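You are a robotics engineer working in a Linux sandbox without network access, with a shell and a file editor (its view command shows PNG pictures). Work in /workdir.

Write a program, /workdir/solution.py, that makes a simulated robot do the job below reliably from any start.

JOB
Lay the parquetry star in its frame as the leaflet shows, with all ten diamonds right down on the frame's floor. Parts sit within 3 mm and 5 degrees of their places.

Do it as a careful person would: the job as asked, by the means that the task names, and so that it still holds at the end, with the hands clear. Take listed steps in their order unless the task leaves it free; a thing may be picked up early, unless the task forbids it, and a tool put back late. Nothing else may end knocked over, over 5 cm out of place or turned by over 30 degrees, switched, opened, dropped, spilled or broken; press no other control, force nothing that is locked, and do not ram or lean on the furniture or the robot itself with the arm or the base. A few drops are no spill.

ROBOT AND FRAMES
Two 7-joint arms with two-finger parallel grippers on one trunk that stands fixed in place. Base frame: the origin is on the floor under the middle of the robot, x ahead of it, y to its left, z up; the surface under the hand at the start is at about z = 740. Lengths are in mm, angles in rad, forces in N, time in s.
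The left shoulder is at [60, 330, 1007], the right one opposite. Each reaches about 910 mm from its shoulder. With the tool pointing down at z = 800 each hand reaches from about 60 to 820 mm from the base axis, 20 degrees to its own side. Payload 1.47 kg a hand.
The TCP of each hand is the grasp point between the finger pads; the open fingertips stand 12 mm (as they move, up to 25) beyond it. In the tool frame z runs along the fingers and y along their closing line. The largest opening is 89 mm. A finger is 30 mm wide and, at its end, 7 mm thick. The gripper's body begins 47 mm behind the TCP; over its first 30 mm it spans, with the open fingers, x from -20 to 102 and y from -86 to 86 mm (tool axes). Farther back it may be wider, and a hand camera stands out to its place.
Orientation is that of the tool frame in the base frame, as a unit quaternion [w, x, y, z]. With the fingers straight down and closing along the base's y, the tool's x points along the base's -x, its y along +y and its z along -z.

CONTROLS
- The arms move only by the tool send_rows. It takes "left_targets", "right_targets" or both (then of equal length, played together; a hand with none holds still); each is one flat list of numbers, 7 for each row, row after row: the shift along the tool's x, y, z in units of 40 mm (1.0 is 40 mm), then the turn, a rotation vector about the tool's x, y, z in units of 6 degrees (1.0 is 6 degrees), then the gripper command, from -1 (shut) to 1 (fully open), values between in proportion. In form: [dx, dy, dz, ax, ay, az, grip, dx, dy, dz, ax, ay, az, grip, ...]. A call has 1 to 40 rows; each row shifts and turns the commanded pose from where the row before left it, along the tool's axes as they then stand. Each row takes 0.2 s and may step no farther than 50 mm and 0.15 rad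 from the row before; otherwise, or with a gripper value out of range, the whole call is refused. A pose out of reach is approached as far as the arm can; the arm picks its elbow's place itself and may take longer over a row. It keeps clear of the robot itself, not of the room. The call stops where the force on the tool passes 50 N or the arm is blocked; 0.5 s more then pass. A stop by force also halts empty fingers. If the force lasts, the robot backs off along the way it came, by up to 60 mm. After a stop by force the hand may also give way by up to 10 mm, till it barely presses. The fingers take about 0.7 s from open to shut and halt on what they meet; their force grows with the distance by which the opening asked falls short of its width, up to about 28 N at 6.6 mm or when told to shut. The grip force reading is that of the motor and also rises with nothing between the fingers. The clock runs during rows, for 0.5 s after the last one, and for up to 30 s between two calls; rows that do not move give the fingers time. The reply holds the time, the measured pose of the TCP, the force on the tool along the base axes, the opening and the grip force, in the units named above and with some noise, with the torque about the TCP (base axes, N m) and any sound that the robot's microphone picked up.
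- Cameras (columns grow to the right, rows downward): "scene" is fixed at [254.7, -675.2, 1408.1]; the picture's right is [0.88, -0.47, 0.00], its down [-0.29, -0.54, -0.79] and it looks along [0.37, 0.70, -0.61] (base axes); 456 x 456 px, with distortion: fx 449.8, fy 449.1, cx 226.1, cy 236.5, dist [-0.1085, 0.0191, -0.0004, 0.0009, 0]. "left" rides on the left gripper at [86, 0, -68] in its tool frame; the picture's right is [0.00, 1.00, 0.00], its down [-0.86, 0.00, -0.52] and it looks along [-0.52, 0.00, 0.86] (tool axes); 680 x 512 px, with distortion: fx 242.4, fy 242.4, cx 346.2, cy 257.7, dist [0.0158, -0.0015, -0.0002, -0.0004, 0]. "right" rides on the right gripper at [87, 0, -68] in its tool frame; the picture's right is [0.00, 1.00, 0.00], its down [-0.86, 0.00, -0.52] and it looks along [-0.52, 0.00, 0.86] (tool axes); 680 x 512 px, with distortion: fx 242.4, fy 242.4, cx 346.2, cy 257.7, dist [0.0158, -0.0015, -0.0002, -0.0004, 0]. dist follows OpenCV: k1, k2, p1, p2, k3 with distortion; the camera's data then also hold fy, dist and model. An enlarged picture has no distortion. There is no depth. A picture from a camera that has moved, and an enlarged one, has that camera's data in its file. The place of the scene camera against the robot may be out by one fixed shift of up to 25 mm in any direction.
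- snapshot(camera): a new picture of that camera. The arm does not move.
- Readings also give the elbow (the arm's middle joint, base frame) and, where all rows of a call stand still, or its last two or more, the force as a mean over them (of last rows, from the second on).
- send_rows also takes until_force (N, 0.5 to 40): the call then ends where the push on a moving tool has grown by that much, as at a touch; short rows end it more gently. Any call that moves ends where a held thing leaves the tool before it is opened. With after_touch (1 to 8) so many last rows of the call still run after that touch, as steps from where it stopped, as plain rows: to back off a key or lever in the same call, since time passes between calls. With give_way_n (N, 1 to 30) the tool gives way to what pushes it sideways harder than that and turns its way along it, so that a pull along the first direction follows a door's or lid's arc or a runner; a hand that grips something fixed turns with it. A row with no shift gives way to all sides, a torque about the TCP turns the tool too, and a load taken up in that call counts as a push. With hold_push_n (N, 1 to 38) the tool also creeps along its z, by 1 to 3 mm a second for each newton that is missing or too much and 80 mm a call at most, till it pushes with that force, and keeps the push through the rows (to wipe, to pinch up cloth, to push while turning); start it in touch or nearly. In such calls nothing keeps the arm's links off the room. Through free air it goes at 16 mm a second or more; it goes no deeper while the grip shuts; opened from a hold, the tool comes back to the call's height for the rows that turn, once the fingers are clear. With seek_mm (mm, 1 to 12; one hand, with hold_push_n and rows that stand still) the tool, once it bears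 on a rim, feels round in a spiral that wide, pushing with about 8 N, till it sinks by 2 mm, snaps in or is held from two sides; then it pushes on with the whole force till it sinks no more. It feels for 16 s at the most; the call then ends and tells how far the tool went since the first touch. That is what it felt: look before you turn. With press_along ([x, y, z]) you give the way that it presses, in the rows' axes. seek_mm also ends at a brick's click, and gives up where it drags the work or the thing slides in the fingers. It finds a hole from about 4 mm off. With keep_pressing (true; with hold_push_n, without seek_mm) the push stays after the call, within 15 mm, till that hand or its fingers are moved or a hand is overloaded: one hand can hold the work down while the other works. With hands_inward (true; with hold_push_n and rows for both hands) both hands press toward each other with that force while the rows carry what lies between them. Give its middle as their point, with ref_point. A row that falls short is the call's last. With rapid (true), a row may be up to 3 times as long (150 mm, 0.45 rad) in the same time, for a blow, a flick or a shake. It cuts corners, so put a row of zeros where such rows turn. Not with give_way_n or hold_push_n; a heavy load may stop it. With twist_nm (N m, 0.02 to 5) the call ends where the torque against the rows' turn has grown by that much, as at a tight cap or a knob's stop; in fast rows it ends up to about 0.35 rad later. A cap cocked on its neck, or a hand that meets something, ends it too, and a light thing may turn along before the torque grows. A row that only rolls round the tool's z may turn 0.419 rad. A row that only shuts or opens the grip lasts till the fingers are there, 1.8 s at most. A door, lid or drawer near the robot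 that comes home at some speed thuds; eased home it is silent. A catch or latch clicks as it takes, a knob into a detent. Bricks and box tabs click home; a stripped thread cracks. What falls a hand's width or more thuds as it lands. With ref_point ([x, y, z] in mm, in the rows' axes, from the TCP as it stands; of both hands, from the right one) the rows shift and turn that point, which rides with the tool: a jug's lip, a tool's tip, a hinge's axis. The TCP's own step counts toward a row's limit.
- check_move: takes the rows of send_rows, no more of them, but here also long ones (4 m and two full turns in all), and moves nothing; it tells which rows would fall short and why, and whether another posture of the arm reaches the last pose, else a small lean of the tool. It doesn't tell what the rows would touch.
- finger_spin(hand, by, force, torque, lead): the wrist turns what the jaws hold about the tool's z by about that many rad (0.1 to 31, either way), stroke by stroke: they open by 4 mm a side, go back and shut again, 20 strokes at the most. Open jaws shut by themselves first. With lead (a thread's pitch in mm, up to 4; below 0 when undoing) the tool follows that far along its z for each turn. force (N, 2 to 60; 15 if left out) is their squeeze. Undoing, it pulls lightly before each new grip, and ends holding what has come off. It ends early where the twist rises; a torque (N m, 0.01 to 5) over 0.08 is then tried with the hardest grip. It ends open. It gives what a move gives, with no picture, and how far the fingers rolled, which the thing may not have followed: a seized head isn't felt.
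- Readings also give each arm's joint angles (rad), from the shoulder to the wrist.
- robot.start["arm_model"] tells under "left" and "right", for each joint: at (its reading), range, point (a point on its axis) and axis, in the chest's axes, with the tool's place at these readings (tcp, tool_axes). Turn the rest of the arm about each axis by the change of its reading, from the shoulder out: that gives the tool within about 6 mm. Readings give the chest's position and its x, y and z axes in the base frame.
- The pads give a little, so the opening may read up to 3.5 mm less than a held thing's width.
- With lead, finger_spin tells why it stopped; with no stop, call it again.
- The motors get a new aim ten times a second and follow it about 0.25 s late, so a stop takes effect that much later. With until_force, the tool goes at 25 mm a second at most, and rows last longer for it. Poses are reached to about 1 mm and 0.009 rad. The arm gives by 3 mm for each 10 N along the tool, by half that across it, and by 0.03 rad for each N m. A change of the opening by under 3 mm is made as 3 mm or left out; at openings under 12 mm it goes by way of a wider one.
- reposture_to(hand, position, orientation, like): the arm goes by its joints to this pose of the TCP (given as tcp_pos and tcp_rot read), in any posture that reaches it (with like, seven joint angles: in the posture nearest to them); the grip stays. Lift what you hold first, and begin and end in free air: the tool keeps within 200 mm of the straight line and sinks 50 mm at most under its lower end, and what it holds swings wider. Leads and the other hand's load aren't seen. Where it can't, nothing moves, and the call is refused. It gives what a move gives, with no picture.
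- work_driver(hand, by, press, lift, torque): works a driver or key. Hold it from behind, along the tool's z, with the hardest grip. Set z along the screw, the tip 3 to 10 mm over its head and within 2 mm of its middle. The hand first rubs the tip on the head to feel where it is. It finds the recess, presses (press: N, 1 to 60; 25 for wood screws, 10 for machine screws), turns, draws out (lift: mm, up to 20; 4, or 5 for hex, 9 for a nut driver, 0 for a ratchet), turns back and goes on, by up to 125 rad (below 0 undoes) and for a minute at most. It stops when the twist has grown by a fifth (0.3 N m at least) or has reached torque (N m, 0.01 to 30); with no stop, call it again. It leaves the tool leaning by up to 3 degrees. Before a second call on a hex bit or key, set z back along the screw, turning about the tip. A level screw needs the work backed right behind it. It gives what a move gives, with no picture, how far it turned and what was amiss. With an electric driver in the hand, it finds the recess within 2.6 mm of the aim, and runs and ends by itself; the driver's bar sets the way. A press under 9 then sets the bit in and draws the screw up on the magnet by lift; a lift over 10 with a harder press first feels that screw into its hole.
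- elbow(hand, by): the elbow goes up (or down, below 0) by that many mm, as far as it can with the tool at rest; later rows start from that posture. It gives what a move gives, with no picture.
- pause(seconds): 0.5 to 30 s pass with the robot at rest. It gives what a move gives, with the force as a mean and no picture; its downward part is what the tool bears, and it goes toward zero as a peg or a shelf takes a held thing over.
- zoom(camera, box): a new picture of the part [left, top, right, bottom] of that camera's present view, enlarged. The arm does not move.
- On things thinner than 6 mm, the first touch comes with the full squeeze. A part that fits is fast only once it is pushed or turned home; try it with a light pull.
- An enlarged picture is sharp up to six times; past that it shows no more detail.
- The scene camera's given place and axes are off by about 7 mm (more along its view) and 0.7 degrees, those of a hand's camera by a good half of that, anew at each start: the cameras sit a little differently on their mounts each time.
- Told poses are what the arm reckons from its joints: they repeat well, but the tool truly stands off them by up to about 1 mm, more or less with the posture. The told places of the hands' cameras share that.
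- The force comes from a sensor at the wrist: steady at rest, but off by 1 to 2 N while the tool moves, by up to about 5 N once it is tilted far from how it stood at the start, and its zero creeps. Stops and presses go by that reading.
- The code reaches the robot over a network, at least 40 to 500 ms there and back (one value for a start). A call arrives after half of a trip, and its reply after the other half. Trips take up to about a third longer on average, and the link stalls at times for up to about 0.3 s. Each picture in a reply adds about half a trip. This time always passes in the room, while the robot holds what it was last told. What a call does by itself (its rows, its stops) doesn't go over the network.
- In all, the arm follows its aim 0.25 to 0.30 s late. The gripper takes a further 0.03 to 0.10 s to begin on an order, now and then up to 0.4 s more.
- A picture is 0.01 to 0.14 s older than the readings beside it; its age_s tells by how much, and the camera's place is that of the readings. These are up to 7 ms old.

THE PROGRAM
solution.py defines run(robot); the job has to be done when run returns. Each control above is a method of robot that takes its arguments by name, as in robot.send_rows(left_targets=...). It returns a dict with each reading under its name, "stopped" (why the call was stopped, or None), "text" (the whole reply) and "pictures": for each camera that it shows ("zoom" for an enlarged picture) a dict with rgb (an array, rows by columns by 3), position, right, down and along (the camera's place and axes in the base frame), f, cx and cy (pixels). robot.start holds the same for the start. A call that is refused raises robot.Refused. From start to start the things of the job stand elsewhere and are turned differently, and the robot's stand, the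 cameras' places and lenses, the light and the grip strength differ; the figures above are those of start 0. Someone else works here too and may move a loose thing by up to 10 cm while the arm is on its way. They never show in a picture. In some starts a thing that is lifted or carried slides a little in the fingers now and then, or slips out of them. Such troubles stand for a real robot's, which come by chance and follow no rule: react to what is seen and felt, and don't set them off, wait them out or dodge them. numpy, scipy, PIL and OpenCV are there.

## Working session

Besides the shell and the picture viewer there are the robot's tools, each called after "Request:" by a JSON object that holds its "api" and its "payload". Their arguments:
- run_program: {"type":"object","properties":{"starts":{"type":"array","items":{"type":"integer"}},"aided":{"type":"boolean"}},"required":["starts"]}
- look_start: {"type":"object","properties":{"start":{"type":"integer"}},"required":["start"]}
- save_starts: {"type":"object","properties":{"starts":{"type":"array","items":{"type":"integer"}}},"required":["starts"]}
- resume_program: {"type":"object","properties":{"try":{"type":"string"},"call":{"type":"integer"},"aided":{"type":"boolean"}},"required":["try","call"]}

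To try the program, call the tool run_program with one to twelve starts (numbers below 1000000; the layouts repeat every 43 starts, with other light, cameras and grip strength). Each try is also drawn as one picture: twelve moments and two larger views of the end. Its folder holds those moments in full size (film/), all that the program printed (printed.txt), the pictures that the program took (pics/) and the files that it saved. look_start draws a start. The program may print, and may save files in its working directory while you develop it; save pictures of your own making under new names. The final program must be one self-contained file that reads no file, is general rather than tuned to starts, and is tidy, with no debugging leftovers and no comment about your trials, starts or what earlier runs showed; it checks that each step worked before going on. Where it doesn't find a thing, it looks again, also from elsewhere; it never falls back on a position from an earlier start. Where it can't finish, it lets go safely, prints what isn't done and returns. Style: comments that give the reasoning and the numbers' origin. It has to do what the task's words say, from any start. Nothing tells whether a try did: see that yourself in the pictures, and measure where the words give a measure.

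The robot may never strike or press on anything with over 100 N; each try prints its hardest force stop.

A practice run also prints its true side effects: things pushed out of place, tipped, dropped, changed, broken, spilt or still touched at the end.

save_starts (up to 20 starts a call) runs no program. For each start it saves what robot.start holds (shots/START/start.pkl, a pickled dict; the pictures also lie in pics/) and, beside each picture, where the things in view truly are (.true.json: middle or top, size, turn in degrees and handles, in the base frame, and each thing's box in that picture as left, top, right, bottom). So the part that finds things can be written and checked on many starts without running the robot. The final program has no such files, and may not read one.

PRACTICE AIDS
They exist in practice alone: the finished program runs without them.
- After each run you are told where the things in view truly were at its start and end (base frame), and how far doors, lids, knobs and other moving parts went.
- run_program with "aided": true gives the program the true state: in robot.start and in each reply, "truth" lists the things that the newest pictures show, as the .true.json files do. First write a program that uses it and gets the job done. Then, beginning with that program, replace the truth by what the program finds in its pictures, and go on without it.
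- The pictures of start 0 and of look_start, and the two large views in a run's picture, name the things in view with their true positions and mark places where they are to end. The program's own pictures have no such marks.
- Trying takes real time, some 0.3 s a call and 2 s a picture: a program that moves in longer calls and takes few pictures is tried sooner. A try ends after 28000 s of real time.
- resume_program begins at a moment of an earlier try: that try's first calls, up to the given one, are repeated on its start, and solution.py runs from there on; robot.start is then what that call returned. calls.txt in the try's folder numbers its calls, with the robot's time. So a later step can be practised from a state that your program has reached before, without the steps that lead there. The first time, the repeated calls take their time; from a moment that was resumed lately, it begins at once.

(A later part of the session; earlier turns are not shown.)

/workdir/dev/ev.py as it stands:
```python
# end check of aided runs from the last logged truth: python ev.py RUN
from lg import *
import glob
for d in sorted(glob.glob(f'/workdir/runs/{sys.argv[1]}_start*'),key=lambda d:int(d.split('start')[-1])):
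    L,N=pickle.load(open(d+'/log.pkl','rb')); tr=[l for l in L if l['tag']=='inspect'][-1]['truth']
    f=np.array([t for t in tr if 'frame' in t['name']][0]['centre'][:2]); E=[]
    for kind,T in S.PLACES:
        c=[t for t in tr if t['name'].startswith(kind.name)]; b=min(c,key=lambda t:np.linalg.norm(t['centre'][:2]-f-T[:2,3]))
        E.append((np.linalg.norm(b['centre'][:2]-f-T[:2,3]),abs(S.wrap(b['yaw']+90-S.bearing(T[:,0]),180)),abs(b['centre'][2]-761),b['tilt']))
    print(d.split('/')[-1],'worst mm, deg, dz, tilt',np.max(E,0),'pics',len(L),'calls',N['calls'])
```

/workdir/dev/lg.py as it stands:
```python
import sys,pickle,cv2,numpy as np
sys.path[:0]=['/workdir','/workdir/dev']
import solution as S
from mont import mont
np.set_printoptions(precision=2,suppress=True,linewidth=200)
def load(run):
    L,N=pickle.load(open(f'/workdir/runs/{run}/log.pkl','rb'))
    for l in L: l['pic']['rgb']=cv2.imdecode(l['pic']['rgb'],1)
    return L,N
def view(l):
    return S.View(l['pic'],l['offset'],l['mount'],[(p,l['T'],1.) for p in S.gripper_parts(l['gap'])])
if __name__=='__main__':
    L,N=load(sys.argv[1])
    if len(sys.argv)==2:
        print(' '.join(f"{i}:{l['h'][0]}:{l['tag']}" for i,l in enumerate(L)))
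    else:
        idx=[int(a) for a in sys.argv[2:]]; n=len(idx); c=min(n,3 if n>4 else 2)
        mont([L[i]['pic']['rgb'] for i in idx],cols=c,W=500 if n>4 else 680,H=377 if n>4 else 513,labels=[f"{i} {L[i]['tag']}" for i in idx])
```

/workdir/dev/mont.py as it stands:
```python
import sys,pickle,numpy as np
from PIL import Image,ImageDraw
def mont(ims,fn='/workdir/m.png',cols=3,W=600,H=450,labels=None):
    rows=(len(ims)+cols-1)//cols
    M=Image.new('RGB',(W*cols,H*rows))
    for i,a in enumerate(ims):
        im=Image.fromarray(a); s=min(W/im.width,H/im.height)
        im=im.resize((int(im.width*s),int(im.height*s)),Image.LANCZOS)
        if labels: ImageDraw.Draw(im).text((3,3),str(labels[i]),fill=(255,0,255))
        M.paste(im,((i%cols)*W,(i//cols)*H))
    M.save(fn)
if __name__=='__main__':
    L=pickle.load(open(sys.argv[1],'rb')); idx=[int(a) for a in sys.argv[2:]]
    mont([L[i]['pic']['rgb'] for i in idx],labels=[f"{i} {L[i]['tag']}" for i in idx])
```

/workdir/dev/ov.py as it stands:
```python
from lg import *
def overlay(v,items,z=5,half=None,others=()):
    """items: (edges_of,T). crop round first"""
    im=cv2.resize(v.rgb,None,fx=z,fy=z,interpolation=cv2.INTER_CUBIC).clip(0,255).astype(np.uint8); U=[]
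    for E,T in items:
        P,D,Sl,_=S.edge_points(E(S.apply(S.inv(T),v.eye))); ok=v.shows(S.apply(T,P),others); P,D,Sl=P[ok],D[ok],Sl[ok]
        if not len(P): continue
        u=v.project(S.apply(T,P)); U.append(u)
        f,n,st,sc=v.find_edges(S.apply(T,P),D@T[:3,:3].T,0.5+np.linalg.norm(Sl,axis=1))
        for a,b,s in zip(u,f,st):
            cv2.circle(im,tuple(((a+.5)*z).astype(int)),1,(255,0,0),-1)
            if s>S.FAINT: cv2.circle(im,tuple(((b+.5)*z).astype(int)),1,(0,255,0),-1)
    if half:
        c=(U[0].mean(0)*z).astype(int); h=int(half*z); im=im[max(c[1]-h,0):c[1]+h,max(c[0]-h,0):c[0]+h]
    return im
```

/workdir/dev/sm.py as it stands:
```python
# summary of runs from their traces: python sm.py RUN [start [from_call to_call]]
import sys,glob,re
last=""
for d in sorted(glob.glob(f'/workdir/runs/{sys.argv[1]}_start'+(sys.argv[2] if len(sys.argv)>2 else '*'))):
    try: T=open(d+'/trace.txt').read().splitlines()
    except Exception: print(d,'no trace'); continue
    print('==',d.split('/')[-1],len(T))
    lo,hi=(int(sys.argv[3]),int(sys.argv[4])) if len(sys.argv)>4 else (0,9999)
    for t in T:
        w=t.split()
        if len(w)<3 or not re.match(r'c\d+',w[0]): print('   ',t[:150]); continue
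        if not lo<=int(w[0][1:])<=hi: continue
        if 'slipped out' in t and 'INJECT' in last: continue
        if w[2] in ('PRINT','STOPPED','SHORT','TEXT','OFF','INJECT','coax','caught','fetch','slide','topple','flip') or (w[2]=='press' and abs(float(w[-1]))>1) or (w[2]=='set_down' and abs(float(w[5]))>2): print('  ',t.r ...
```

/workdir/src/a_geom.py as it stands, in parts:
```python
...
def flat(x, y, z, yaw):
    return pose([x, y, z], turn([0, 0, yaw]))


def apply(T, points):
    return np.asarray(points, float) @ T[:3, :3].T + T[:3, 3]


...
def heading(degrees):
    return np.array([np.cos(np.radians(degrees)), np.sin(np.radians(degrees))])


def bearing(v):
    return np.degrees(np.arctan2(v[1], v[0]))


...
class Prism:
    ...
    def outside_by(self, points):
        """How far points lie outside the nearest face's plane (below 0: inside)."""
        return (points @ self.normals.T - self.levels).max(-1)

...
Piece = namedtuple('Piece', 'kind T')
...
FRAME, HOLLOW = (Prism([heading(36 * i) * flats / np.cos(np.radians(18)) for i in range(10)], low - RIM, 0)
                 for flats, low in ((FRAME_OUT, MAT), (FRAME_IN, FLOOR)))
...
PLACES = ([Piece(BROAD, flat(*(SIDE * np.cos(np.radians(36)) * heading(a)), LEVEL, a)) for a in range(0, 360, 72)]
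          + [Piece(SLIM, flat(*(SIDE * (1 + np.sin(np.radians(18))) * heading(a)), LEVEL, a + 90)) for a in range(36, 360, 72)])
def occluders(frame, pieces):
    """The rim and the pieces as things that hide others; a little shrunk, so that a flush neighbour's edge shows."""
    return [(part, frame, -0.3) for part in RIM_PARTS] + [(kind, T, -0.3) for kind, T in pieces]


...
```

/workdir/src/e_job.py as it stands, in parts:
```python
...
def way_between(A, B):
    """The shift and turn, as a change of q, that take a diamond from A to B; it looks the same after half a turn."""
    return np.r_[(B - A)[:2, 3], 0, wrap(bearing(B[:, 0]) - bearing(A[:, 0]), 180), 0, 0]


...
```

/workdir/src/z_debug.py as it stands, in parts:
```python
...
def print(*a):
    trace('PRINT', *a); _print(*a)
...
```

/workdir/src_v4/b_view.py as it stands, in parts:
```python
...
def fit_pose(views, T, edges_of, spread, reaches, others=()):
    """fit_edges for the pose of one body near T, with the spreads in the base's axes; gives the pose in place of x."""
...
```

Request:
{"api": "run_program", "payload": {"starts": [55,56,57,58,59,60,61,62,63,64,65,66], "aided": true}}

```text
start 55: the program ran to its end; ended at 708 s after 394 calls; force stops 0; side effects: none; picture: runs/029_start55/film.png
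truly, at the start (base frame, mm): broad diamond middle [454.0, 161.0, 750.0], turned -50.0 degrees; broad diamond middle [548.0, 313.0, 750.0], turned -82.0 degrees; broad diamond middle [623.0, 202.0, 750.0], turned -85.0 degrees; broad diamond middle [720.0, 180.0, 750.0], turned -99.0 degrees; broad diamond middle [670.0, 303.0, 750.0], turned -88.0 degrees; slim diamond middle [441.0, -157.0, 750.0], turned -120.0 degrees; slim diamond middle [439.0, -272.0, 750.0], turned -146.0 degrees; slim diamond middle [572.0, -190.0, 750.0], turned -115.0 degrees; slim diamond middle [688.0, -194.0, 750.0], turned -120.0 degrees; slim diamond middle [714.0, -322.0, 750.0], turned -96.0 degrees; ten-sided frame middle [585.0, 0.0, 752.0], turned -90.0 degrees; drawer front middle [535.0, -415.0, 808.0], turned 0.0 degrees; divider middle [595.0, -415.0, 800.0], turned 0.0 degrees; brass finial middle [488.0, 540.0, 895.0], turned -180.0 degrees; divider middle [645.0, -415.0, 800.0], turned 0.0 degrees; slotted block middle [620.0, -415.0, 755.0], turned 0.0 degrees
truly, at the end (base frame, mm): broad diamond middle [626.0, 0.0, 761.0], turned -90.0 degrees; broad diamond middle [553.0, -23.0, 761.0], turned -54.0 degrees; broad diamond middle [598.0, 38.0, 761.0], turned -18.0 degrees; broad diamond middle [598.0, -38.0, 761.0], turned 18.0 degrees; broad diamond middle [553.0, 24.0, 761.0], turned -126.0 degrees; slim diamond middle [639.0, 38.0, 761.0], turned -144.0 degrees; slim diamond middle [565.0, 62.0, 761.0], turned -72.0 degrees; slim diamond middle [565.0, -62.0, 761.0], turned -108.0 degrees; slim diamond middle [520.0, 0.0, 761.0], turned 0.0 degrees; slim diamond middle [638.0, -39.0, 761.0], turned 144.0 degrees; brass finial middle [488.0, 540.0, 895.0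], turned -180.0 degrees; drawer front middle [535.0, -415.0, 808.0], turned 0.0 degrees; spindle middle [534.0, 540.0, 816.0], turned -180.0 degrees; divider middle [595.0, -415.0, 800.0], turned 0.0 degrees; top rail middle [600.0, 540.0, 868.0], turned 180.0 degrees; spindle middle [578.0, 540.0, 816.0], turned 180.0 degrees
Trying again: the fingers did not close on the sides of the diamond
Trying again: the diamond slipped out of the fingers
Trying again: the diamond slipped out of the fingers
Trying again: the diamond slipped out of the fingers
The star is laid.

start 56: the program ran to its end; ended at 685 s after 350 calls; force stops 0; side effects: none; picture: runs/029_start56/film.png
truly, at the start (base frame, mm): broad diamond middle [506.0, 172.0, 750.0], turned -82.0 degrees; broad diamond middle [466.0, 303.0, 750.0], turned -105.0 degrees; broad diamond middle [594.0, 281.0, 750.0], turned -102.0 degrees; broad diamond middle [712.0, 168.0, 750.0], turned 171.0 degrees; broad diamond middle [715.0, 286.0, 750.0], turned -107.0 degrees; slim diamond middle [506.0, -183.0, 750.0], turned -87.0 degrees; slim diamond middle [393.0, -165.0, 750.0], turned -55.0 degrees; slim diamond middle [489.0, -259.0, 750.0], turned -116.0 degrees; slim diamond middle [642.0, -195.0, 750.0], turned -112.0 degrees; slim diamond middle [711.0, -331.0, 750.0], turned -86.0 degrees; ten-sided frame middle [585.0, 0.0, 752.0], turned -90.0 degrees; brass finial middle [488.0, 540.0, 895.0], turned -180.0 degrees; top rail middle [600.0, 540.0, 868.0], turned 180.0 degrees; spindle middle [534.0, 540.0, 816.0], turned -180.0 degrees; drawer front middle [535.0, -415.0, 808.0], turned 0.0 degrees
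truly, at the end (base frame, mm): broad diamond middle [625.0, 0.0, 761.0], turned -90.0 degrees; broad diamond middle [552.0, 24.0, 761.0], turned -126.0 degrees; broad diamond middle [597.0, 38.0, 761.0], turned -18.0 degrees; broad diamond middle [596.0, -38.0, 761.0], turned -162.0 degrees; broad diamond middle [552.0, -23.0, 761.0], turned -54.0 degrees; slim diamond middle [566.0, 62.0, 761.0], turned -72.0 degrees; slim diamond middle [520.0, 1.0, 761.0], turned 0.0 degrees; slim diamond middle [637.0, 38.0, 761.0], turned -144.0 degrees; slim diamond middle [564.0, -62.0, 761.0], turned -109.0 degrees; slim diamond middle [638.0, -38.0, 761.0], turned 144.0 degrees; brass finial middle [488.0, 540.0, 895.0], turned -180.0 degrees; drawer front middle [535.0, -415.0, 808.0], turned 0.0 degrees; spindle middle [534.0, 540.0, 816.0], turned -180.0 degrees; divider middle [595.0, -415.0, 800.0], turned 0.0 degrees; top rail middle [600.0, 540.0, 868.0], turned 180.0 degrees; spindle middle [578.0, 540.0, 816.0], turned 180.0 degrees
Trying again: the diamond slipped out of the fingers
Trying again: the diamond slipped out of the fingers
The star is laid.

start 57: the program ran to its end; ended at 616 s after 312 calls; force stops 0; side effects: none; picture: runs/029_start57/film.png
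truly, at the start (base frame, mm): broad diamond middle [456.0, 212.0, 750.0], turned -66.0 degrees; broad diamond middle [494.0, 331.0, 750.0], turned -83.0 degrees; broad diamond middle [600.0, 276.0, 750.0], turned -82.0 degrees; broad diamond middle [716.0, 236.0, 750.0], turned -96.0 degrees; broad diamond middle [627.0, 364.0, 750.0], turned -84.0 degrees; slim diamond middle [500.0, -134.0, 750.0], turned -59.0 degrees; slim diamond middle [530.0, -237.0, 750.0], turned 10.0 degrees; slim diamond middle [625.0, -178.0, 750.0], turned -86.0 degrees; slim diamond middle [671.0, -107.0, 750.0], turned -101.0 degrees; slim diamond middle [681.0, -257.0, 750.0], turned -75.0 degrees; divider middle [595.0, -365.0, 800.0], turned 0.0 degrees; divider middle [645.0, -365.0, 800.0], turned 0.0 degrees; drawer front middle [535.0, -365.0, 808.0], turned 0.0 degrees; drawer back middle [695.0, -365.0, 808.0], turned 0.0 degrees; slotted block middle [620.0, -365.0, 755.0], turned 0.0 degrees; carton leaflet middle [881.0, -245.0, 873.0], turned 90.0 degrees
truly, at the end (base frame, mm): broad diamond middle [625.0, 50.0, 761.0], turned -90.0 degrees; broad diamond middle [553.0, 74.0, 761.0], turned -126.0 degrees; broad diamond middle [598.0, 88.0, 761.0], turned -18.0 degrees; broad diamond middle [597.0, 12.0, 761.0], turned 18.0 degrees; broad diamond middle [553.0, 27.0, 761.0], turned -54.0 degrees; slim diamond middle [638.0, 88.0, 761.0], turned -144.0 degrees; slim diamond middle [520.0, 51.0, 761.0], turned 0.0 degrees; slim diamond middle [565.0, 112.0, 761.0], turned -72.0 degrees; slim diamond middle [565.0, -12.0, 761.0], turned -108.0 degrees; slim diamond middle [638.0, 11.0, 761.0], turned -36.0 degrees; drawer front middle [535.0, -365.0, 808.0],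 turned 0.0 degrees; brass finial middle [488.0, 590.0, 895.0], turned -180.0 degrees; divider middle [595.0, -365.0, 800.0], turned 0.0 degrees; spindle middle [534.0, 590.0, 816.0], turned -180.0 degrees; divider middle [645.0, -365.0, 800.0], turned 0.0 degrees; slotted block middle [620.0, -365.0, 755.0], turned 0.0 degrees
The star is laid.

start 58: the program ran to its end; ended at 588 s after 332 calls; force stops 0; side effects: none; picture: runs/029_start58/film.png
truly, at the start (base frame, mm): broad diamond middle [577.0, 221.0, 750.0], turned -89.0 degrees; broad diamond middle [508.0, 312.0, 750.0], turned -85.0 degrees; broad diamond middle [622.0, 309.0, 750.0], turned -72.0 degrees; broad diamond middle [779.0, 223.0, 750.0], turned -98.0 degrees; broad diamond middle [771.0, 322.0, 750.0], turned -77.0 degrees; slim diamond middle [488.0, -95.0, 750.0], turned -113.0 degrees; slim diamond middle [475.0, -215.0, 750.0], turned -171.0 degrees; slim diamond middle [656.0, -176.0, 750.0], turned -91.0 degrees; slim diamond middle [743.0, -106.0, 750.0], turned -93.0 degrees; slim diamond middle [669.0, -282.0, 750.0], turned -92.0 degrees; drawer front middle [585.0, -365.0, 808.0], turned 0.0 degrees; divider middle [645.0, -365.0, 800.0], turned 0.0 degrees; ten-sided frame middle [635.0, 50.0, 752.0], turned -90.0 degrees; divider middle [695.0, -365.0, 800.0], turned 0.0 degrees; brass finial middle [538.0, 590.0, 895.0], turned -180.0 degrees; slotted block middle [670.0, -365.0, 755.0], turned 0.0 degrees
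truly, at the end (base frame, mm): broad diamond middle [675.0, 50.0, 761.0], turned -89.0 degrees; broad diamond middle [602.0, 74.0, 761.0], turned -126.0 degrees; broad diamond middle [647.0, 89.0, 761.0], turned -18.0 degrees; broad diamond middle [603.0, 27.0, 761.0], turned -54.0 degrees; broad diamond middle [647.0, 12.0, 761.0], turned 18.0 degrees; slim diamond middle [615.0, 112.0, 761.0], turned -72.0 degrees; slim diamond middle [688.0, 88.0, 761.0], turned -144.0 degrees; slim diamond middle [570.0, 49.0, 761.0], turned 0.0 degrees; slim diamond middle [615.0, -12.0, 761.0], turned -108.0 degrees; slim diamond middle [688.0, 12.0, 761.0], turned -36.0 degrees; drawer front middle [585.0, -365.0, 808.0], turned 0.0 degrees; brass finial middle [538.0, 590.0, 895.0], turned -180.0 degrees; divider middle [645.0, -365.0, 800.0], turned 0.0 degrees; spindle middle [584.0, 590.0, 816.0], turned -180.0 degrees; divider middle [695.0, -365.0, 800.0], turned 0.0 degrees; top rail middle [650.0, 590.0, 868.0], turned 180.0 degrees
The star is laid.

start 59: the program ran to its end; ended at 542 s after 327 calls; force stops 0; side effects: none; picture: runs/029_start59/film.png
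truly, at the start (base frame, mm): broad diamond middle [578.0, 268.0, 750.0], turned -77.0 degrees; broad diamond middle [570.0, 387.0, 750.0], turned -90.0 degrees; broad diamond middle [668.0, 362.0, 750.0], turned -90.0 degrees; broad diamond middle [752.0, 271.0, 750.0], turned -105.0 degrees; broad diamond middle [770.0, 375.0, 750.0], turned -83.0 degrees; slim diamond middle [616.0, -81.0, 750.0], turned -85.0 degrees; slim diamond middle [640.0, -214.0, 750.0], turned -99.0 degrees; slim diamond middle [662.0, -147.0, 750.0], turned -76.0 degrees; slim diamond middle [734.0, -56.0, 750.0], turned -85.0 degrees; slim diamond middle [770.0, -158.0, 750.0], turned -81.0 degrees; drawer front middle [585.0, -315.0, 808.0], turned 0.0 degrees; ten-sided frame middle [635.0, 100.0, 752.0], turned -90.0 degrees; divider middle [645.0, -315.0, 800.0], turned 0.0 degrees
truly, at the end (base frame, mm): broad diamond middle [648.0, 139.0, 761.0], turned -18.0 degrees; broad diamond middle [676.0, 101.0, 761.0], turned -90.0 degrees; broad diamond middle [603.0, 77.0, 761.0], turned -54.0 degrees; broad diamond middle [603.0, 124.0, 761.0], turned -126.0 degrees; broad diamond middle [647.0, 62.0, 761.0], turned 18.0 degrees; slim diamond middle [688.0, 138.0, 761.0], turned -144.0 degrees; slim diamond middle [688.0, 61.0, 761.0], turned 144.0 degrees; slim diamond middle [615.0, 162.0, 761.0], turned -72.0 degrees; slim diamond middle [570.0, 100.0, 761.0], turned 180.0 degrees; slim diamond middle [615.0, 38.0, 761.0], turned -108.0 degrees; drawer front middle [585.0, -315.0, 808.0], turned 0.0 degrees; brass finial middle [538.0, 640.0, 895.0], turned -180.0 degrees; divider middle [645.0, -315.0, 800.0], turned 0.0 degrees; divider middle [695.0, -315.0, 800.0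], turned 0.0 degrees; slotted block middle [670.0, -315.0, 755.0], turned 0.0 degrees; lower drawer side middle [620.0, -530.0, 755.0], turned -90.0 degrees
Trying again: the fingers did not close on the sides of the diamond
The star is laid.

start 60: the program ran to its end; ended at 695 s after 356 calls; force stops 0; side effects: none; picture: runs/029_start60/film.png
truly, at the start (base frame, mm): broad diamond middle [520.0, 181.0, 750.0], turned -87.0 degrees; broad diamond middle [440.0, 291.0, 750.0], turned -70.0 degrees; broad diamond middle [576.0, 280.0, 750.0], turned -86.0 degrees; broad diamond middle [716.0, 178.0, 750.0], turned -94.0 degrees; broad diamond middle [688.0, 285.0, 750.0], turned -107.0 degrees; slim diamond middle [524.0, -163.0, 750.0], turned -85.0 degrees; slim diamond middle [445.0, -248.0, 750.0], turned -122.0 degrees; slim diamond middle [617.0, -268.0, 750.0], turned -88.0 degrees; slim diamond middle [715.0, -183.0, 750.0], turned -105.0 degrees; slim diamond middle [715.0, -293.0, 750.0], turned 27.0 degrees; ten-sided frame middle [585.0, 0.0, 752.0], turned -90.0 degrees; drawer front middle [535.0, -415.0, 808.0], turned 0.0 degrees; brass finial middle [488.0, 540.0, 895.0], turned -180.0 degrees; divider middle [595.0, -415.0, 800.0], turned 0.0 degrees; divider middle [645.0, -415.0, 800.0], turned 0.0 degrees; slotted block middle [620.0, -415.0, 755.0], turned 0.0 degrees
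truly, at the end (base frame, mm): broad diamond middle [624.0, 1.0, 761.0], turned -91.0 degrees; broad diamond middle [597.0, 39.0, 761.0], turned -19.0 degrees; broad diamond middle [551.0, -23.0, 761.0], turned -54.0 degrees; broad diamond middle [596.0, -38.0, 761.0], turned 18.0 degrees; broad diamond middle [552.0, 24.0, 761.0], turned -126.0 degrees; slim diamond middle [565.0, 63.0, 761.0], turned -72.0 degrees; slim diamond middle [638.0, 39.0, 761.0], turned -144.0 degrees; slim diamond middle [519.0, 0.0, 761.0], turned 0.0 degrees; slim diamond middle [565.0, -62.0, 761.0], turned -108.0 degrees; slim diamond middle [637.0, -38.0, 761.0], turned -36.0 degrees; brass finial middle [488.0, 540.0, 895.0], turned -180.0 degrees; drawer front middle [535.0, -415.0, 808.0], turned 0.0 degrees; spindle middle [534.0, 540.0, 816.0], turned -180.0 degrees; divider middle [595.0, -415.0, 800.0], turned 0.0 degrees; top rail middle [600.0, 540.0, 868.0], turned 180.0 degrees; spindle middle [578.0, 540.0, 816.0], turned 180.0 degrees
Trying again: the diamond slipped out of the fingers
Trying again: the diamond slipped out of the fingers
Trying again: the diamond slipped out of the fingers
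Trying again: the diamond has slid in the fingers
Trying again: the diamond slipped out of the fingers
Trying again: the slim diamond is not down on the floor of the frame
The star is laid.

start 61: the program ran to its end; ended at 585 s after 323 calls; force stops 0; side effects: none; picture: runs/029_start61/film.png
truly, at the start (base frame, mm): broad diamond middle [530.0, 230.0, 750.0], turned -82.0 degrees; broad diamond middle [398.0, 304.0, 750.0], turned 131.0 degrees; broad diamond middle [598.0, 326.0, 750.0], turned -108.0 degrees; broad diamond middle [692.0, 234.0, 750.0], turned -89.0 degrees; broad diamond middle [718.0, 357.0, 750.0], turned -82.0 degrees; slim diamond middle [438.0, -130.0, 750.0], turned -45.0 degrees; slim diamond middle [582.0, -261.0, 750.0], turned 97.0 degrees; slim diamond middle [616.0, -117.0, 750.0], turned -85.0 degrees; slim diamond middle [720.0, -130.0, 750.0], turned -99.0 degrees; slim diamond middle [705.0, -228.0, 750.0], turned -85.0 degrees; brass finial middle [488.0, 590.0, 895.0], turned -180.0 degrees; drawer front middle [535.0, -365.0, 808.0], turned 0.0 degrees; top rail middle [600.0, 590.0, 868.0], turned 180.0 degrees; spindle middle [534.0, 590.0, 816.0], turned -180.0 degrees; divider middle [595.0, -365.0, 800.0], turned 0.0 degrees; ten-sided frame middle [585.0, 50.0, 752.0], turned -90.0 degrees
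truly, at the end (base frame, mm): broad diamond middle [598.0, 89.0, 761.0], turned -18.0 degrees; broad diamond middle [553.0, 26.0, 761.0], turned 126.0 degrees; broad diamond middle [553.0, 74.0, 761.0], turned -126.0 degrees; broad diamond middle [626.0, 51.0, 761.0], turned -90.0 degrees; broad diamond middle [597.0, 12.0, 761.0], turned 18.0 degrees; slim diamond middle [638.0, 89.0, 761.0], turned 36.0 degrees; slim diamond middle [639.0, 12.0, 761.0], turned 144.0 degrees; slim diamond middle [565.0, 112.0, 761.0], turned -72.0 degrees; slim diamond middle [565.0, -12.0, 761.0], turned -108.0 degrees; slim diamond middle [520.0, 50.0, 761.0], turned -180.0 degrees; drawer front middle [535.0, -365.0, 808.0], turned 0.0 degrees; brass finial middle [488.0, 590.0, 895.0], turned -180.0 degrees; divider middle [595.0, -365.0, 800.0], turned 0.0 degrees; spindle middle [534.0, 590.0, 816.0], turned -180.0 degrees; divider middle [645.0, -365.0, 800.0], turned 0.0 degrees; slotted block middle [620.0, -365.0, 755.0], turned 0.0 degrees
Trying again: the diamond slipped out of the fingers
The star is laid.

start 62: the program ran to its end; ended at 706 s after 336 calls; force stops 0; side effects: none; picture: runs/029_start62/film.png
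truly, at the start (base frame, mm): broad diamond middle [499.0, 140.0, 750.0], turned -91.0 degrees; broad diamond middle [541.0, 260.0, 750.0], turned -116.0 degrees; broad diamond middle [613.0, 134.0, 750.0], turned -91.0 degrees; broad diamond middle [746.0, 135.0, 750.0], turned -88.0 degrees; broad diamond middle [720.0, 274.0, 750.0], turned -97.0 degrees; slim diamond middle [611.0, -228.0, 750.0], turned -97.0 degrees; slim diamond middle [499.0, -310.0, 750.0], turned -112.0 degrees; slim diamond middle [632.0, -309.0, 750.0], turned -89.0 degrees; slim diamond middle [757.0, -264.0, 750.0], turned -94.0 degrees; slim diamond middle [709.0, -382.0, 750.0], turned -82.0 degrees; ten-sided frame middle [635.0, -50.0, 752.0], turned -90.0 degrees; drawer front middle [585.0, -465.0, 808.0], turned 0.0 degrees; divider middle [645.0, -465.0, 800.0], turned 0.0 degrees; divider middle [695.0, -465.0, 800.0], turned 0.0 degrees; slotted block middle [670.0, -465.0, 755.0], turned 0.0 degrees; drawer back middle [745.0, -465.0, 808.0], turned 0.0 degrees
truly, at the end (base frame, mm): broad diamond middle [675.0, -50.0, 761.0], turned -90.0 degrees; broad diamond middle [603.0, -26.0, 761.0], turned -126.0 degrees; broad diamond middle [603.0, -73.0, 761.0], turned -54.0 degrees; broad diamond middle [647.0, -88.0, 761.0], turned -162.0 degrees; broad diamond middle [648.0, -12.0, 761.0], turned -18.0 degrees; slim diamond middle [570.0, -50.0, 761.0], turned 0.0 degrees; slim diamond middle [688.0, -12.0, 761.0], turned -144.0 degrees; slim diamond middle [615.0, 13.0, 761.0], turned -72.0 degrees; slim diamond middle [614.0, -112.0, 761.0], turned -108.0 degrees; slim diamond middle [688.0, -89.0, 761.0], turned -36.0 degrees; brass finial middle [538.0, 490.0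, 895.0], turned -180.0 degrees; spindle middle [584.0, 490.0, 816.0], turned -180.0 degrees; drawer front middle [585.0, -465.0, 808.0], turned 0.0 degrees; top rail middle [650.0, 490.0, 868.0], turned 180.0 degrees; spindle middle [628.0, 490.0, 816.0], turned 180.0 degrees; divider middle [645.0, -465.0, 800.0], turned 0.0 degrees
Trying again: no slim diamond can be taken
The star is laid.

start 63: the program ran to its end; ended at 620 s after 346 calls; force stops 0; side effects: none; picture: runs/029_start63/film.png
truly, at the start (base frame, mm): broad diamond middle [485.0, 119.0, 750.0], turned -79.0 degrees; broad diamond middle [641.0, 274.0, 750.0], turned -103.0 degrees; broad diamond middle [641.0, 176.0, 750.0], turned -102.0 degrees; broad diamond middle [761.0, 128.0, 750.0], turned -96.0 degrees; broad diamond middle [751.0, 233.0, 750.0], turned -57.0 degrees; slim diamond middle [550.0, -239.0, 750.0], turned -83.0 degrees; slim diamond middle [529.0, -360.0, 750.0], turned -71.0 degrees; slim diamond middle [646.0, -318.0, 750.0], turned -85.0 degrees; slim diamond middle [759.0, -261.0, 750.0], turned -85.0 degrees; slim diamond middle [733.0, -375.0, 750.0], turned -99.0 degrees; drawer front middle [585.0, -465.0, 808.0], turned 0.0 degrees; brass finial middle [538.0, 490.0, 895.0], turned -180.0 degrees; ten-sided frame middle [635.0, -50.0, 752.0], turned -90.0 degrees; lower drawer side middle [620.0, -680.0, 755.0], turned -90.0 degrees; divider middle [645.0, -465.0, 800.0], turned 0.0 degrees; spindle middle [584.0, 490.0, 816.0], turned -180.0 degrees
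truly, at the end (base frame, mm): broad diamond middle [675.0, -50.0, 761.0], turned -90.0 degrees; broad diamond middle [648.0, -12.0, 761.0], turned -18.0 degrees; broad diamond middle [603.0, -26.0, 761.0], turned -126.0 degrees; broad diamond middle [647.0, -88.0, 761.0], turned -162.0 degrees; broad diamond middle [603.0, -73.0, 761.0], turned -54.0 degrees; slim diamond middle [688.0, -12.0, 761.0], turned -145.0 degrees; slim diamond middle [614.0, -112.0, 761.0], turned -108.0 degrees; slim diamond middle [570.0, -51.0, 761.0], turned 180.0 degrees; slim diamond middle [616.0, 12.0, 761.0], turned -72.0 degrees; slim diamond middle [688.0, -88.0, 761.0], turned 144.0 degrees; brass finial middle [538.0, 490.0, 895.0], turned -180.0 degrees; spindle middle [584.0, 490.0, 816.0], turned -180.0 degrees; drawer front middle [585.0, -465.0, 808.0], turned 0.0 degrees; top rail middle [650.0, 490.0, 868.0], turned 180.0 degrees; spindle middle [628.0, 490.0, 816.0], turned 180.0 degrees; divider middle [645.0, -465.0, 800.0], turned 0.0 degrees
Trying again: the fingers did not close on the sides of the diamond
The star is laid.

start 64: the program ran to its end; ended at 593 s after 323 calls; force stops 0; side effects: none; picture: runs/029_start64/film.png
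truly, at the start (base frame, mm): broad diamond middle [503.0, 132.0, 750.0], turned -74.0 degrees; broad diamond middle [561.0, 279.0, 750.0], turned -92.0 degrees; broad diamond middle [615.0, 139.0, 750.0], turned -96.0 degrees; broad diamond middle [723.0, 134.0, 750.0], turned -96.0 degrees; broad diamond middle [671.0, 277.0, 750.0], turned -99.0 degrees; slim diamond middle [552.0, -213.0, 750.0], turned -93.0 degrees; slim diamond middle [440.0, -300.0, 750.0], turned 55.0 degrees; slim diamond middle [576.0, -327.0, 750.0], turned -97.0 degrees; slim diamond middle [699.0, -244.0, 750.0], turned -98.0 degrees; slim diamond middle [690.0, -364.0, 750.0], turned -80.0 degrees; brass finial middle [488.0, 490.0, 895.0], turned -180.0 degrees; drawer front middle [535.0, -465.0, 808.0], turned 0.0 degrees; spindle middle [534.0, 490.0, 816.0], turned -180.0 degrees; top rail middle [600.0, 490.0, 868.0], turned 180.0 degrees; lower drawer side middle [570.0, -680.0, 755.0], turned -90.0 degrees; divider middle [595.0, -465.0, 800.0], turned 0.0 degrees
truly, at the end (base frame, mm): broad diamond middle [626.0, -50.0, 761.0], turned -90.0 degrees; broad diamond middle [598.0, -12.0, 761.0], turned -18.0 degrees; broad diamond middle [552.0, -26.0, 761.0], turned -126.0 degrees; broad diamond middle [598.0, -88.0, 761.0], turned 18.0 degrees; broad diamond middle [553.0, -74.0, 761.0], turned -54.0 degrees; slim diamond middle [565.0, 12.0, 761.0], turned -72.0 degrees; slim diamond middle [638.0, -11.0, 761.0], turned 36.0 degrees; slim diamond middle [520.0, -51.0, 761.0], turned 0.0 degrees; slim diamond middle [565.0, -112.0, 761.0], turned -108.0 degrees; slim diamond middle [638.0, -89.0, 761.0], turned -37.0 degrees; brass finial middle [488.0, 490.0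, 895.0], turned -180.0 degrees; spindle middle [534.0, 490.0, 816.0], turned -180.0 degrees; drawer front middle [535.0, -465.0, 808.0], turned 0.0 degrees; top rail middle [600.0, 490.0, 868.0], turned 180.0 degrees; spindle middle [578.0, 490.0, 816.0], turned 180.0 degrees; divider middle [595.0, -465.0, 800.0], turned 0.0 degrees
The star is laid.

start 65: the program ran to its end; ended at 616 s after 366 calls; force stops 0; side effects: none; picture: runs/029_start65/film.png
truly, at the start (base frame, mm): broad diamond middle [469.0, 130.0, 750.0], turned -59.0 degrees; broad diamond middle [504.0, 276.0, 750.0], turned 153.0 degrees; broad diamond middle [610.0, 159.0, 750.0], turned -51.0 degrees; broad diamond middle [719.0, 142.0, 750.0], turned -97.0 degrees; broad diamond middle [633.0, 282.0, 750.0], turned -107.0 degrees; slim diamond middle [522.0, -231.0, 750.0], turned -96.0 degrees; slim diamond middle [564.0, -370.0, 750.0], turned -133.0 degrees; slim diamond middle [610.0, -280.0, 750.0], turned -92.0 degrees; slim diamond middle [702.0, -209.0, 750.0], turned -68.0 degrees; slim diamond middle [707.0, -351.0, 750.0], turned -81.0 degrees; brass finial middle [488.0, 490.0, 895.0], turned -180.0 degrees; ten-sided frame middle [585.0, -50.0, 752.0], turned -90.0 degrees; top rail middle [600.0, 490.0, 868.0], turned 180.0 degrees; spindle middle [534.0, 490.0, 816.0], turned -180.0 degrees; spindle middle [578.0, 490.0, 816.0], turned 180.0 degrees; spindle middle [622.0, 490.0, 816.0], turned 180.0 degrees
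truly, at the end (base frame, mm): broad diamond middle [625.0, -50.0, 761.0], turned -90.0 degrees; broad diamond middle [597.0, -12.0, 761.0], turned 162.0 degrees; broad diamond middle [552.0, -26.0, 761.0], turned -126.0 degrees; broad diamond middle [598.0, -88.0, 761.0], turned 18.0 degrees; broad diamond middle [552.0, -74.0, 761.0], turned -54.0 degrees; slim diamond middle [638.0, -11.0, 761.0], turned -143.0 degrees; slim diamond middle [520.0, -50.0, 761.0], turned -180.0 degrees; slim diamond middle [566.0, 13.0, 761.0], turned -72.0 degrees; slim diamond middle [639.0, -88.0, 761.0], turned -36.0 degrees; slim diamond middle [565.0, -112.0, 761.0], turned -108.0 degrees; brass finial middle [488.0, 490.0, 895.0], turned -180.0 degrees; spindle middle [534.0, 490.0, 816.0], turned -180.0 degrees; drawer front middle [535.0, -465.0, 808.0], turned 0.0 degrees; top rail middle [600.0, 490.0, 868.0], turned 180.0 degrees; spindle middle [578.0, 490.0, 816.0], turned 180.0 degrees; divider middle [595.0, -465.0, 800.0], turned 0.0 degrees
Trying again: the diamond slipped out of the fingers
Trying again: the fingers did not close on the sides of the diamond
Trying again: the diamond has slid in the fingers
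Trying again: the diamond slipped out of the fingers
Trying again: the diamond slipped out of the fingers
The star is laid.

start 66: the program ran to its end; ended at 723 s after 323 calls; force stops 0; side effects: none; picture: runs/029_start66/film.png
truly, at the start (base frame, mm): broad diamond middle [508.0, 173.0, 750.0], turned -80.0 degrees; broad diamond middle [494.0, 260.0, 750.0], turned -83.0 degrees; broad diamond middle [617.0, 202.0, 750.0], turned -68.0 degrees; broad diamond middle [725.0, 169.0, 750.0], turned -106.0 degrees; broad diamond middle [639.0, 314.0, 750.0], turned -81.0 degrees; slim diamond middle [514.0, -170.0, 750.0], turned -74.0 degrees; slim diamond middle [411.0, -260.0, 750.0], turned -134.0 degrees; slim diamond middle [577.0, -253.0, 750.0], turned -98.0 degrees; slim diamond middle [654.0, -183.0, 750.0], turned -79.0 degrees; slim diamond middle [703.0, -257.0, 750.0], turned -110.0 degrees; drawer front middle [535.0, -415.0, 808.0], turned 0.0 degrees; brass finial middle [488.0, 540.0, 895.0], turned -180.0 degrees; divider middle [595.0, -415.0, 800.0], turned 0.0 degrees; ten-sided frame middle [585.0, 0.0, 752.0], turned -90.0 degrees; divider middle [645.0, -415.0, 800.0], turned 0.0 degrees; top rail middle [600.0, 540.0, 868.0], turned 180.0 degrees
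truly, at the end (base frame, mm): broad diamond middle [625.0, 1.0, 761.0], turned -90.0 degrees; broad diamond middle [552.0, -23.0, 761.0], turned -54.0 degrees; broad diamond middle [597.0, 39.0, 761.0], turned -18.0 degrees; broad diamond middle [597.0, -38.0, 761.0], turned 18.0 degrees; broad diamond middle [553.0, 24.0, 761.0], turned -126.0 degrees; slim diamond middle [565.0, 63.0, 761.0], turned -72.0 degrees; slim diamond middle [638.0, 38.0, 761.0], turned -144.0 degrees; slim diamond middle [520.0, 2.0, 761.0], turned 0.0 degrees; slim diamond middle [565.0, -62.0, 761.0], turned -108.0 degrees; slim diamond middle [638.0, -38.0, 761.0], turned 145.0 degrees; brass finial middle [488.0, 540.0, 895.0], turned -180.0 degrees; drawer front middle [535.0, -415.0, 808.0], turned 0.0 degrees; spindle middle [534.0, 540.0, 816.0], turned -180.0 degrees; divider middle [595.0, -415.0, 800.0], turned 0.0 degrees; top rail middle [600.0, 540.0, 868.0], turned 180.0 degrees; spindle middle [578.0, 540.0, 816.0], turned 180.0 degrees
Trying again: the diamond slipped out of the fingers
Trying again: the diamond slipped out of the fingers
Trying again: the diamond slipped out of the fingers
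The star is laid.
```

```bash
cd /workdir && python dev/ev.py 029; python dev/sm.py 029 | grep -v " OFF " | grep -v "slipped out\|star is laid"
```

```text
029_start55 worst mm, deg, dz, tilt [1.15 0.   0.   0.  ] pics 55 calls 394
029_start56 worst mm, deg, dz, tilt [1.57 1.   0.   0.  ] pics 49 calls 350
029_start57 worst mm, deg, dz, tilt [1.1 0.  0.  0. ] pics 41 calls 312
029_start58 worst mm, deg, dz, tilt [1.1 1.  0.  0. ] pics 42 calls 332
029_start59 worst mm, deg, dz, tilt [1.14 0.   0.   0.  ] pics 43 calls 327
029_start60 worst mm, deg, dz, tilt [1.76 1.   0.   0.  ] pics 54 calls 356
029_start61 worst mm, deg, dz, tilt [1.15 0.   0.   0.  ] pics 42 calls 323
029_start62 worst mm, deg, dz, tilt [1.06 0.   0.   0.  ] pics 44 calls 336
029_start63 worst mm, deg, dz, tilt [1.25 1.   0.   0.  ] pics 46 calls 346
029_start64 worst mm, deg, dz, tilt [1.1 1.  0.  0. ] pics 42 calls 323
029_start65 worst mm, deg, dz, tilt [1.44 1.   0.   0.  ] pics 55 calls 366
029_start66 worst mm, deg, dz, tilt [2.05 1.   0.   0.  ] pics 47 calls 323
== 029_start55 385
   c69 p12 ! the fingers did not close on the sides of the diamond
   c176 p24 caught [0.1 0.4 7.5 0.1 0.1 -0.2]
   c256 p33 STOPPED stopped in row 5 (right hand): the held thing left the tool; the commanded pose is now the measured one
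   c266 p35 STOPPED stopped in row 6 (right hand): the held thing left the tool; the commanded pose is now the measured one
   c271 p37 fetch 7 right 26.19 [693.9 -159.9 782.8 -48.6 -1.1 -1.9] 88.06
   c310 p43 fetch 8 right 27.79 [555.2 -128.4 779.9 -63.5 18.3 -0.1] 0.27
   c348 p47 slide right 36.23 [716.7 -329.9 787.5 -66.7 -20.0 -0.0] ((0 10) (0 20) (0 30))
   c365 p50 STOPPED stopped in row 8 (right hand): the held thing left the tool; the commanded pose is now the measured one
== 029_start56 306
   c150 p21 STOPPED stopped in row 11 (left hand): the held thing left the tool; the commanded pose is now the measured one
   c157 p23 fetch 4 right 39.12 [605.7 -41.9 787.1 -107.6 0.1 26.1] 26.12
   c167 p24 set_down [-0.1 -0.7 2.6 0.3 0.2 -0.3]
   c188 p26 STOPPED stopped in row 2 (right hand): the held thing left the tool; the commanded pose is now the measured one
   c193 p28 coax 4 [597.0 -38.2 760.8] 0.07 [0.3 -0.6 -1.2]
   c203 p29 coax 3 [554.0 -21.8 760.9] 0.01 [-1.9 -2.1 -1.3]
   c213 p30 coax 2 [552.9 26.1 760.9] 0.03 [-0.5 -2.4 -1.5]
   c318 p43 slide right 44.56 [710.5 -338.1 786.7 -86.2 -20.0 -0.0] ((0 10) (0 20) (0 30) (0 40))
== 029_start57 239
   c234 p32 coax 7 [520.6 48.0 761.0] 0.01 [-1.0 2.4 0.6]
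   c268 p36 fetch 9 right 33.58 [673.1 -256.8 771.0 -182.4 18.1 -0.1] 0.16
== 029_start58 234
   c140 p20 fetch 4 left 17.53 [766.7 315.6 772.2 48.8 -12.0 0.0] 0.04
   c291 p36 slide right 36.68 [669.6 -288.7 787.7 -92.3 -20.0 -0.0] ((0 10) (0 20) (0 30) (0 40))
== 029_start59 254
   c127 p20 fetch 4 left 23.43 [763.4 368.9 771.4 42.8 -17.9 -0.1] 0.11
   c199 p28 ! the fingers did not close on the sides of the diamond
   c287 p38 fetch 9 right 38.57 [631.6 -209.3 771.2 -27.3 -24.1 -0.1] 0.13
== 029_start60 501
   c114 p18 STOPPED stopped in row 8 (left hand): the held thing left the tool; the commanded pose is now the measured one
   c155 p25 STOPPED stopped in row 5 (left hand): the held thing left the tool; the commanded pose is now the measured one
   c259 p38 coax 7 [520.5 -0.8 761.0] 0.01 [-0.7 1.9 0.7]
   c277 p40 STOPPED stopped in row 4 (right hand): the held thing left the tool; the commanded pose is now the measured one
   c314 p46 ! the diamond has slid in the fingers
   c316 p46 STOPPED stopped in row 1 (right hand): the held thing left the tool; the commanded pose is now the measured one
   c320 p48 coax 9 [642.1 -41.4 775.5] 38.38 [-4.0 3.8 -13.4]
   c324 p48 press 9 True [-4.8 4.4] 21.80
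   c327 p48 press 9 True [0.0 0.0] 19.80
   c330 p48 press 9 True [0.0 0.0] 11.80
   c331 p48 ! the slim diamond is not down on the floor of the frame
   c335 p50 coax 9 [639.9 -38.0 770.1] 23.90 [-1.8 0.4 -0.6]
   c345 p52 coax 9 [636.7 -37.3 760.7] 0.03 [1.4 -0.4 0.5]
== 029_start61 240
   c139 p20 fetch 4 left 23.52 [708.9 351.9 771.8 44.4 -18.0 0.0] 0.02
   c284 p36 fetch 9 right 28.54 [589.2 -257.0 771.6 -155.3 -24.0 -0.2] 0.20
   c293 p37 STOPPED stopped in row 15 (right hand): the held thing left the tool; the commanded pose is now the measured one
== 029_start62 256
   c146 p20 fetch 4 left 1.96 [743.0 134.2 770.5 37.6 0.1 0.0] 0.08
   c192 p24 coax 2 [603.4 -26.5 760.9] 0.02 [-1.8 0.5 -0.5]
   c301 p37 ! no slim diamond can be taken
   c304 p38 slide right 35.46 [708.8 -388.4 787.9 -82.1 -20.0 -0.0] ((0 10) (0 20) (0 30) (0 40))
== 029_start63 296
   c140 p20 fetch 4 left 7.15 [757.0 125.7 771.4 29.8 -6.0 0.1] 0.12
   c212 p28 ! the fingers did not close on the sides of the diamond
   c265 p35 coax 7 [569.8 -47.5 761.0] 0.00 [-0.3 -2.2 0.2]
   c302 p39 coax 7 [569.7 -47.8 761.0] 0.01 [-0.1 -1.9 0.0]
   c313 p40 slide right 25.83 [733.3 -375.8 783.5 -98.6 -0.0 -0.0] ((0 10) (0 20) (0 30))
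== 029_start64 238
   c278 p35 slide right 22.38 [687.8 -365.4 784.1 -79.6 -0.0 -0.0] ((-10 10) (-20 20) (-30 30))
   c287 p37 fetch 9 right 15.58 [663.5 -348.5 771.5 -192.1 12.1 -0.3] 0.28
== 029_start65 353
   c38 p9 STOPPED stopped in row 5 (right hand): the held thing left the tool; the commanded pose is now the measured one
   c82 p16 ! the fingers did not close on the sides of the diamond
   c97 p19 ! the diamond has slid in the fingers
   c100 p19 STOPPED stopped in row 3 (left hand): the held thing left the tool; the commanded pose is now the measured one
   c104 p21 coax 1 [596.3 -11.3 760.8] 0.15 [0.6 -0.3 -0.5]
   c121 p23 STOPPED stopped in row 5 (left hand): the held thing left the tool; the commanded pose is now the measured one
   c220 p35 caught [0.4 0.4 9.1 0.2 0.2 -0.0]
   c239 p37 coax 5 [636.8 -13.9 761.0] 0.00 [0.7 2.0 -0.5]
   c297 p44 slide right 15.40 [707.6 -350.8 784.1 -20.8 0.0 -0.0] ((-10 0) (-20 0) (-30 0) (-40 0) (-50 0))
   c335 p49 slide right 15.17 [702.1 -207.8 784.1 -7.3 -0.0 -0.0] ((-10 0) (-20 0) (-30 0) (-40 0))
== 029_start66 307
   c37 p9 STOPPED stopped in row 4 (right hand): the held thing left the tool; the commanded pose is now the measured one
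   c73 p14 STOPPED stopped in row 8 (left hand): the held thing left the tool; the commanded pose is now the measured one
   c79 p16 fetch 1 left 5.46 [592.9 63.3 788.8 109.7 1.1 5.4] 12.17
   c125 p21 STOPPED stopped in row 14 (left hand): the held thing left the tool; the commanded pose is now the measured one
   c130 p23 coax 2 [552.1 20.0 760.6] 0.11 [0.4 2.7 0.9]
   c263 p39 coax 7 [520.5 -2.7 761.0] 0.01 [-0.7 1.8 0.8]
```

```bash
cd /workdir && grep " inspect 7" runs/029_start66/trace.txt | cut -c1-100; cat > dev/t31.py <<'EOF'
from lg import *
from scipy.optimize import linprog
# small-displacement room of each diamond in the finished star
P=S.PLACES; A=[];b=[]
def row(i,p,n):
    r=np.zeros(30); c=P[i].T[:2,3]; r[3*i:3*i+2]=n; r[3*i+2]=n@np.array([-(p-c)[1],(p-c)[0]]); return r
for i,(k,T) in enumerate(P):
    C=S.apply(T,k.corners[:4])[:,:2]
    for p in C:
        for n,lv in zip(S.HOLLOW.normals[:10,:2],S.HOLLOW.levels[:10]):
            if lv-n@p<3: A.append(row(i,p,n)); b.append(lv-n@p)
    for e in range(4):
        a,c=C[e],C[(e+1)%4]; n=(k.normals[e]@T[:3,:3].T)[:2]; m=(a+c)/2+3*n
        for j,(k2,T2) in enumerate(P):
            if j>i and k2.outside_by(S.apply(S.inv(T2),[*m,S.LEVEL]))<0:
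                for p in (a,c): A.append(row(i,p,n)-row(j,p,n)); b.append(.6)
for i in (0,7):
    for ang in range(0,360,30):
        c=np.zeros(30); c[3*i:3*i+2]=-S.heading(ang); r=linprog(c,A_ub=np.array(A),b_ub=b,bounds=(None,None)); print(i,ang,round(-r.fun,2),end=' | ')
    print()
EOF
cd dev; python t31.py
```

```text
c263 p39 inspect 7 [1.8 0.7] -0.84 0.92 1.00
c273 p40 inspect 7 [0.9 0.4] -1.35 0.95 1.00
c296 p43 inspect 7 [0.9 0.4] -1.31 0.98 1.00
c322 p46 inspect 7 [0.7 0.3] -1.40 0.98 1.00
0 0 0.89 | 0 30 1.07 | 0 60 1.81 | 0 90 2.39 | 0 120 2.32 | 0 150 2.77 | 0 180 3.16 | 0 210 2.77 | 0 240 2.32 | 0 270 2.39 | 0 300 1.81 | 0 330 1.07 | 
7 0 2.58 | 7 30 2.87 | 7 60 3.83 | 7 90 3.87 | 7 120 2.93 | 7 150 1.21 | 7 180 0.69 | 7 210 1.21 | 7 240 2.93 | 7 270 3.87 | 7 300 3.83 | 7 330 2.87 | 
```

```bash
cd /workdir && cat > dev/t28.py <<'EOF'
from ov import *
L,N=load(sys.argv[1]); n=int(sys.argv[2])
ims=[]
for i in map(int,sys.argv[3:]):
    l=L[i]; v=view(l); F=l['frame']; laid=[S.Piece(S.PLACES[m].kind,T) for m,T in l['laid'].items()]
    fit=S.fit_pose([v],F,S.frame_edges,[1.5,1.5,.7,.15,.15,.7],(2.2,1,.5,.4),[(k,T,1.5) for k,T in laid])
    fr=S.flat(*fit.x[:2,3],S.RIM,S.bearing(fit.x[:,0])); v.T=F@S.inv(fr)@v.T
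    others=S.occluders(F,[S.Piece(S.PLACES[m].kind,T) for m,T in l['laid'].items() if m!=n])
    kind,T=S.PLACES[n].kind,F@S.PLACES[n].T
    print(i,[ (t['centre'],t['yaw']) for t in l['truth'] if t['name'].startswith(kind.name) and np.linalg.norm(t['centre'][:2]-T[:2,3])<8], F[:2,3])
    for r in ((2.5,1.2,.6),(.9,.6,.6)):
        f=S.fit_pose([v],T,kind.edges,[3,3,.2,.1,.1,4],r,others); print('  ',(S.inv(F)@f.x)[:3,3]-S.PLACES[n].T[:3,3],S.way_between(T,f.x)[3].round(2),f.share,f.weight)
    im=overlay(v,[(kind.edges,T)],z=4,half=150,others=others); ims.append(im)
cv2.imwrite('/workdir/m.png',np.vstack([im[im.shape[0]//2-260:im.shape[0]//2+260] for im in ims])[...,::-1])
EOF
cd dev && python t28.py 029_start66 7 39 46
```

```text
39 [([520.0, 0.0, 761.0], 0.0)] [585.2   -1.08]
   [ 0.84 -1.88  0.01] -0.89 0.8336120401337792 0.73333335
   [-1.11  1.99  0.  ] -1.98 0.3152173913043478 0.39423078
46 [([520.0, 2.0, 761.0], 0.0)] [585.2   -1.08]
   [ 0.35 -0.68  0.02] -1.4 0.9782608695652174 0.7518797
   [-0.49 -1.33  0.  ] 0.26 0.5108695652173914 0.6076923
```

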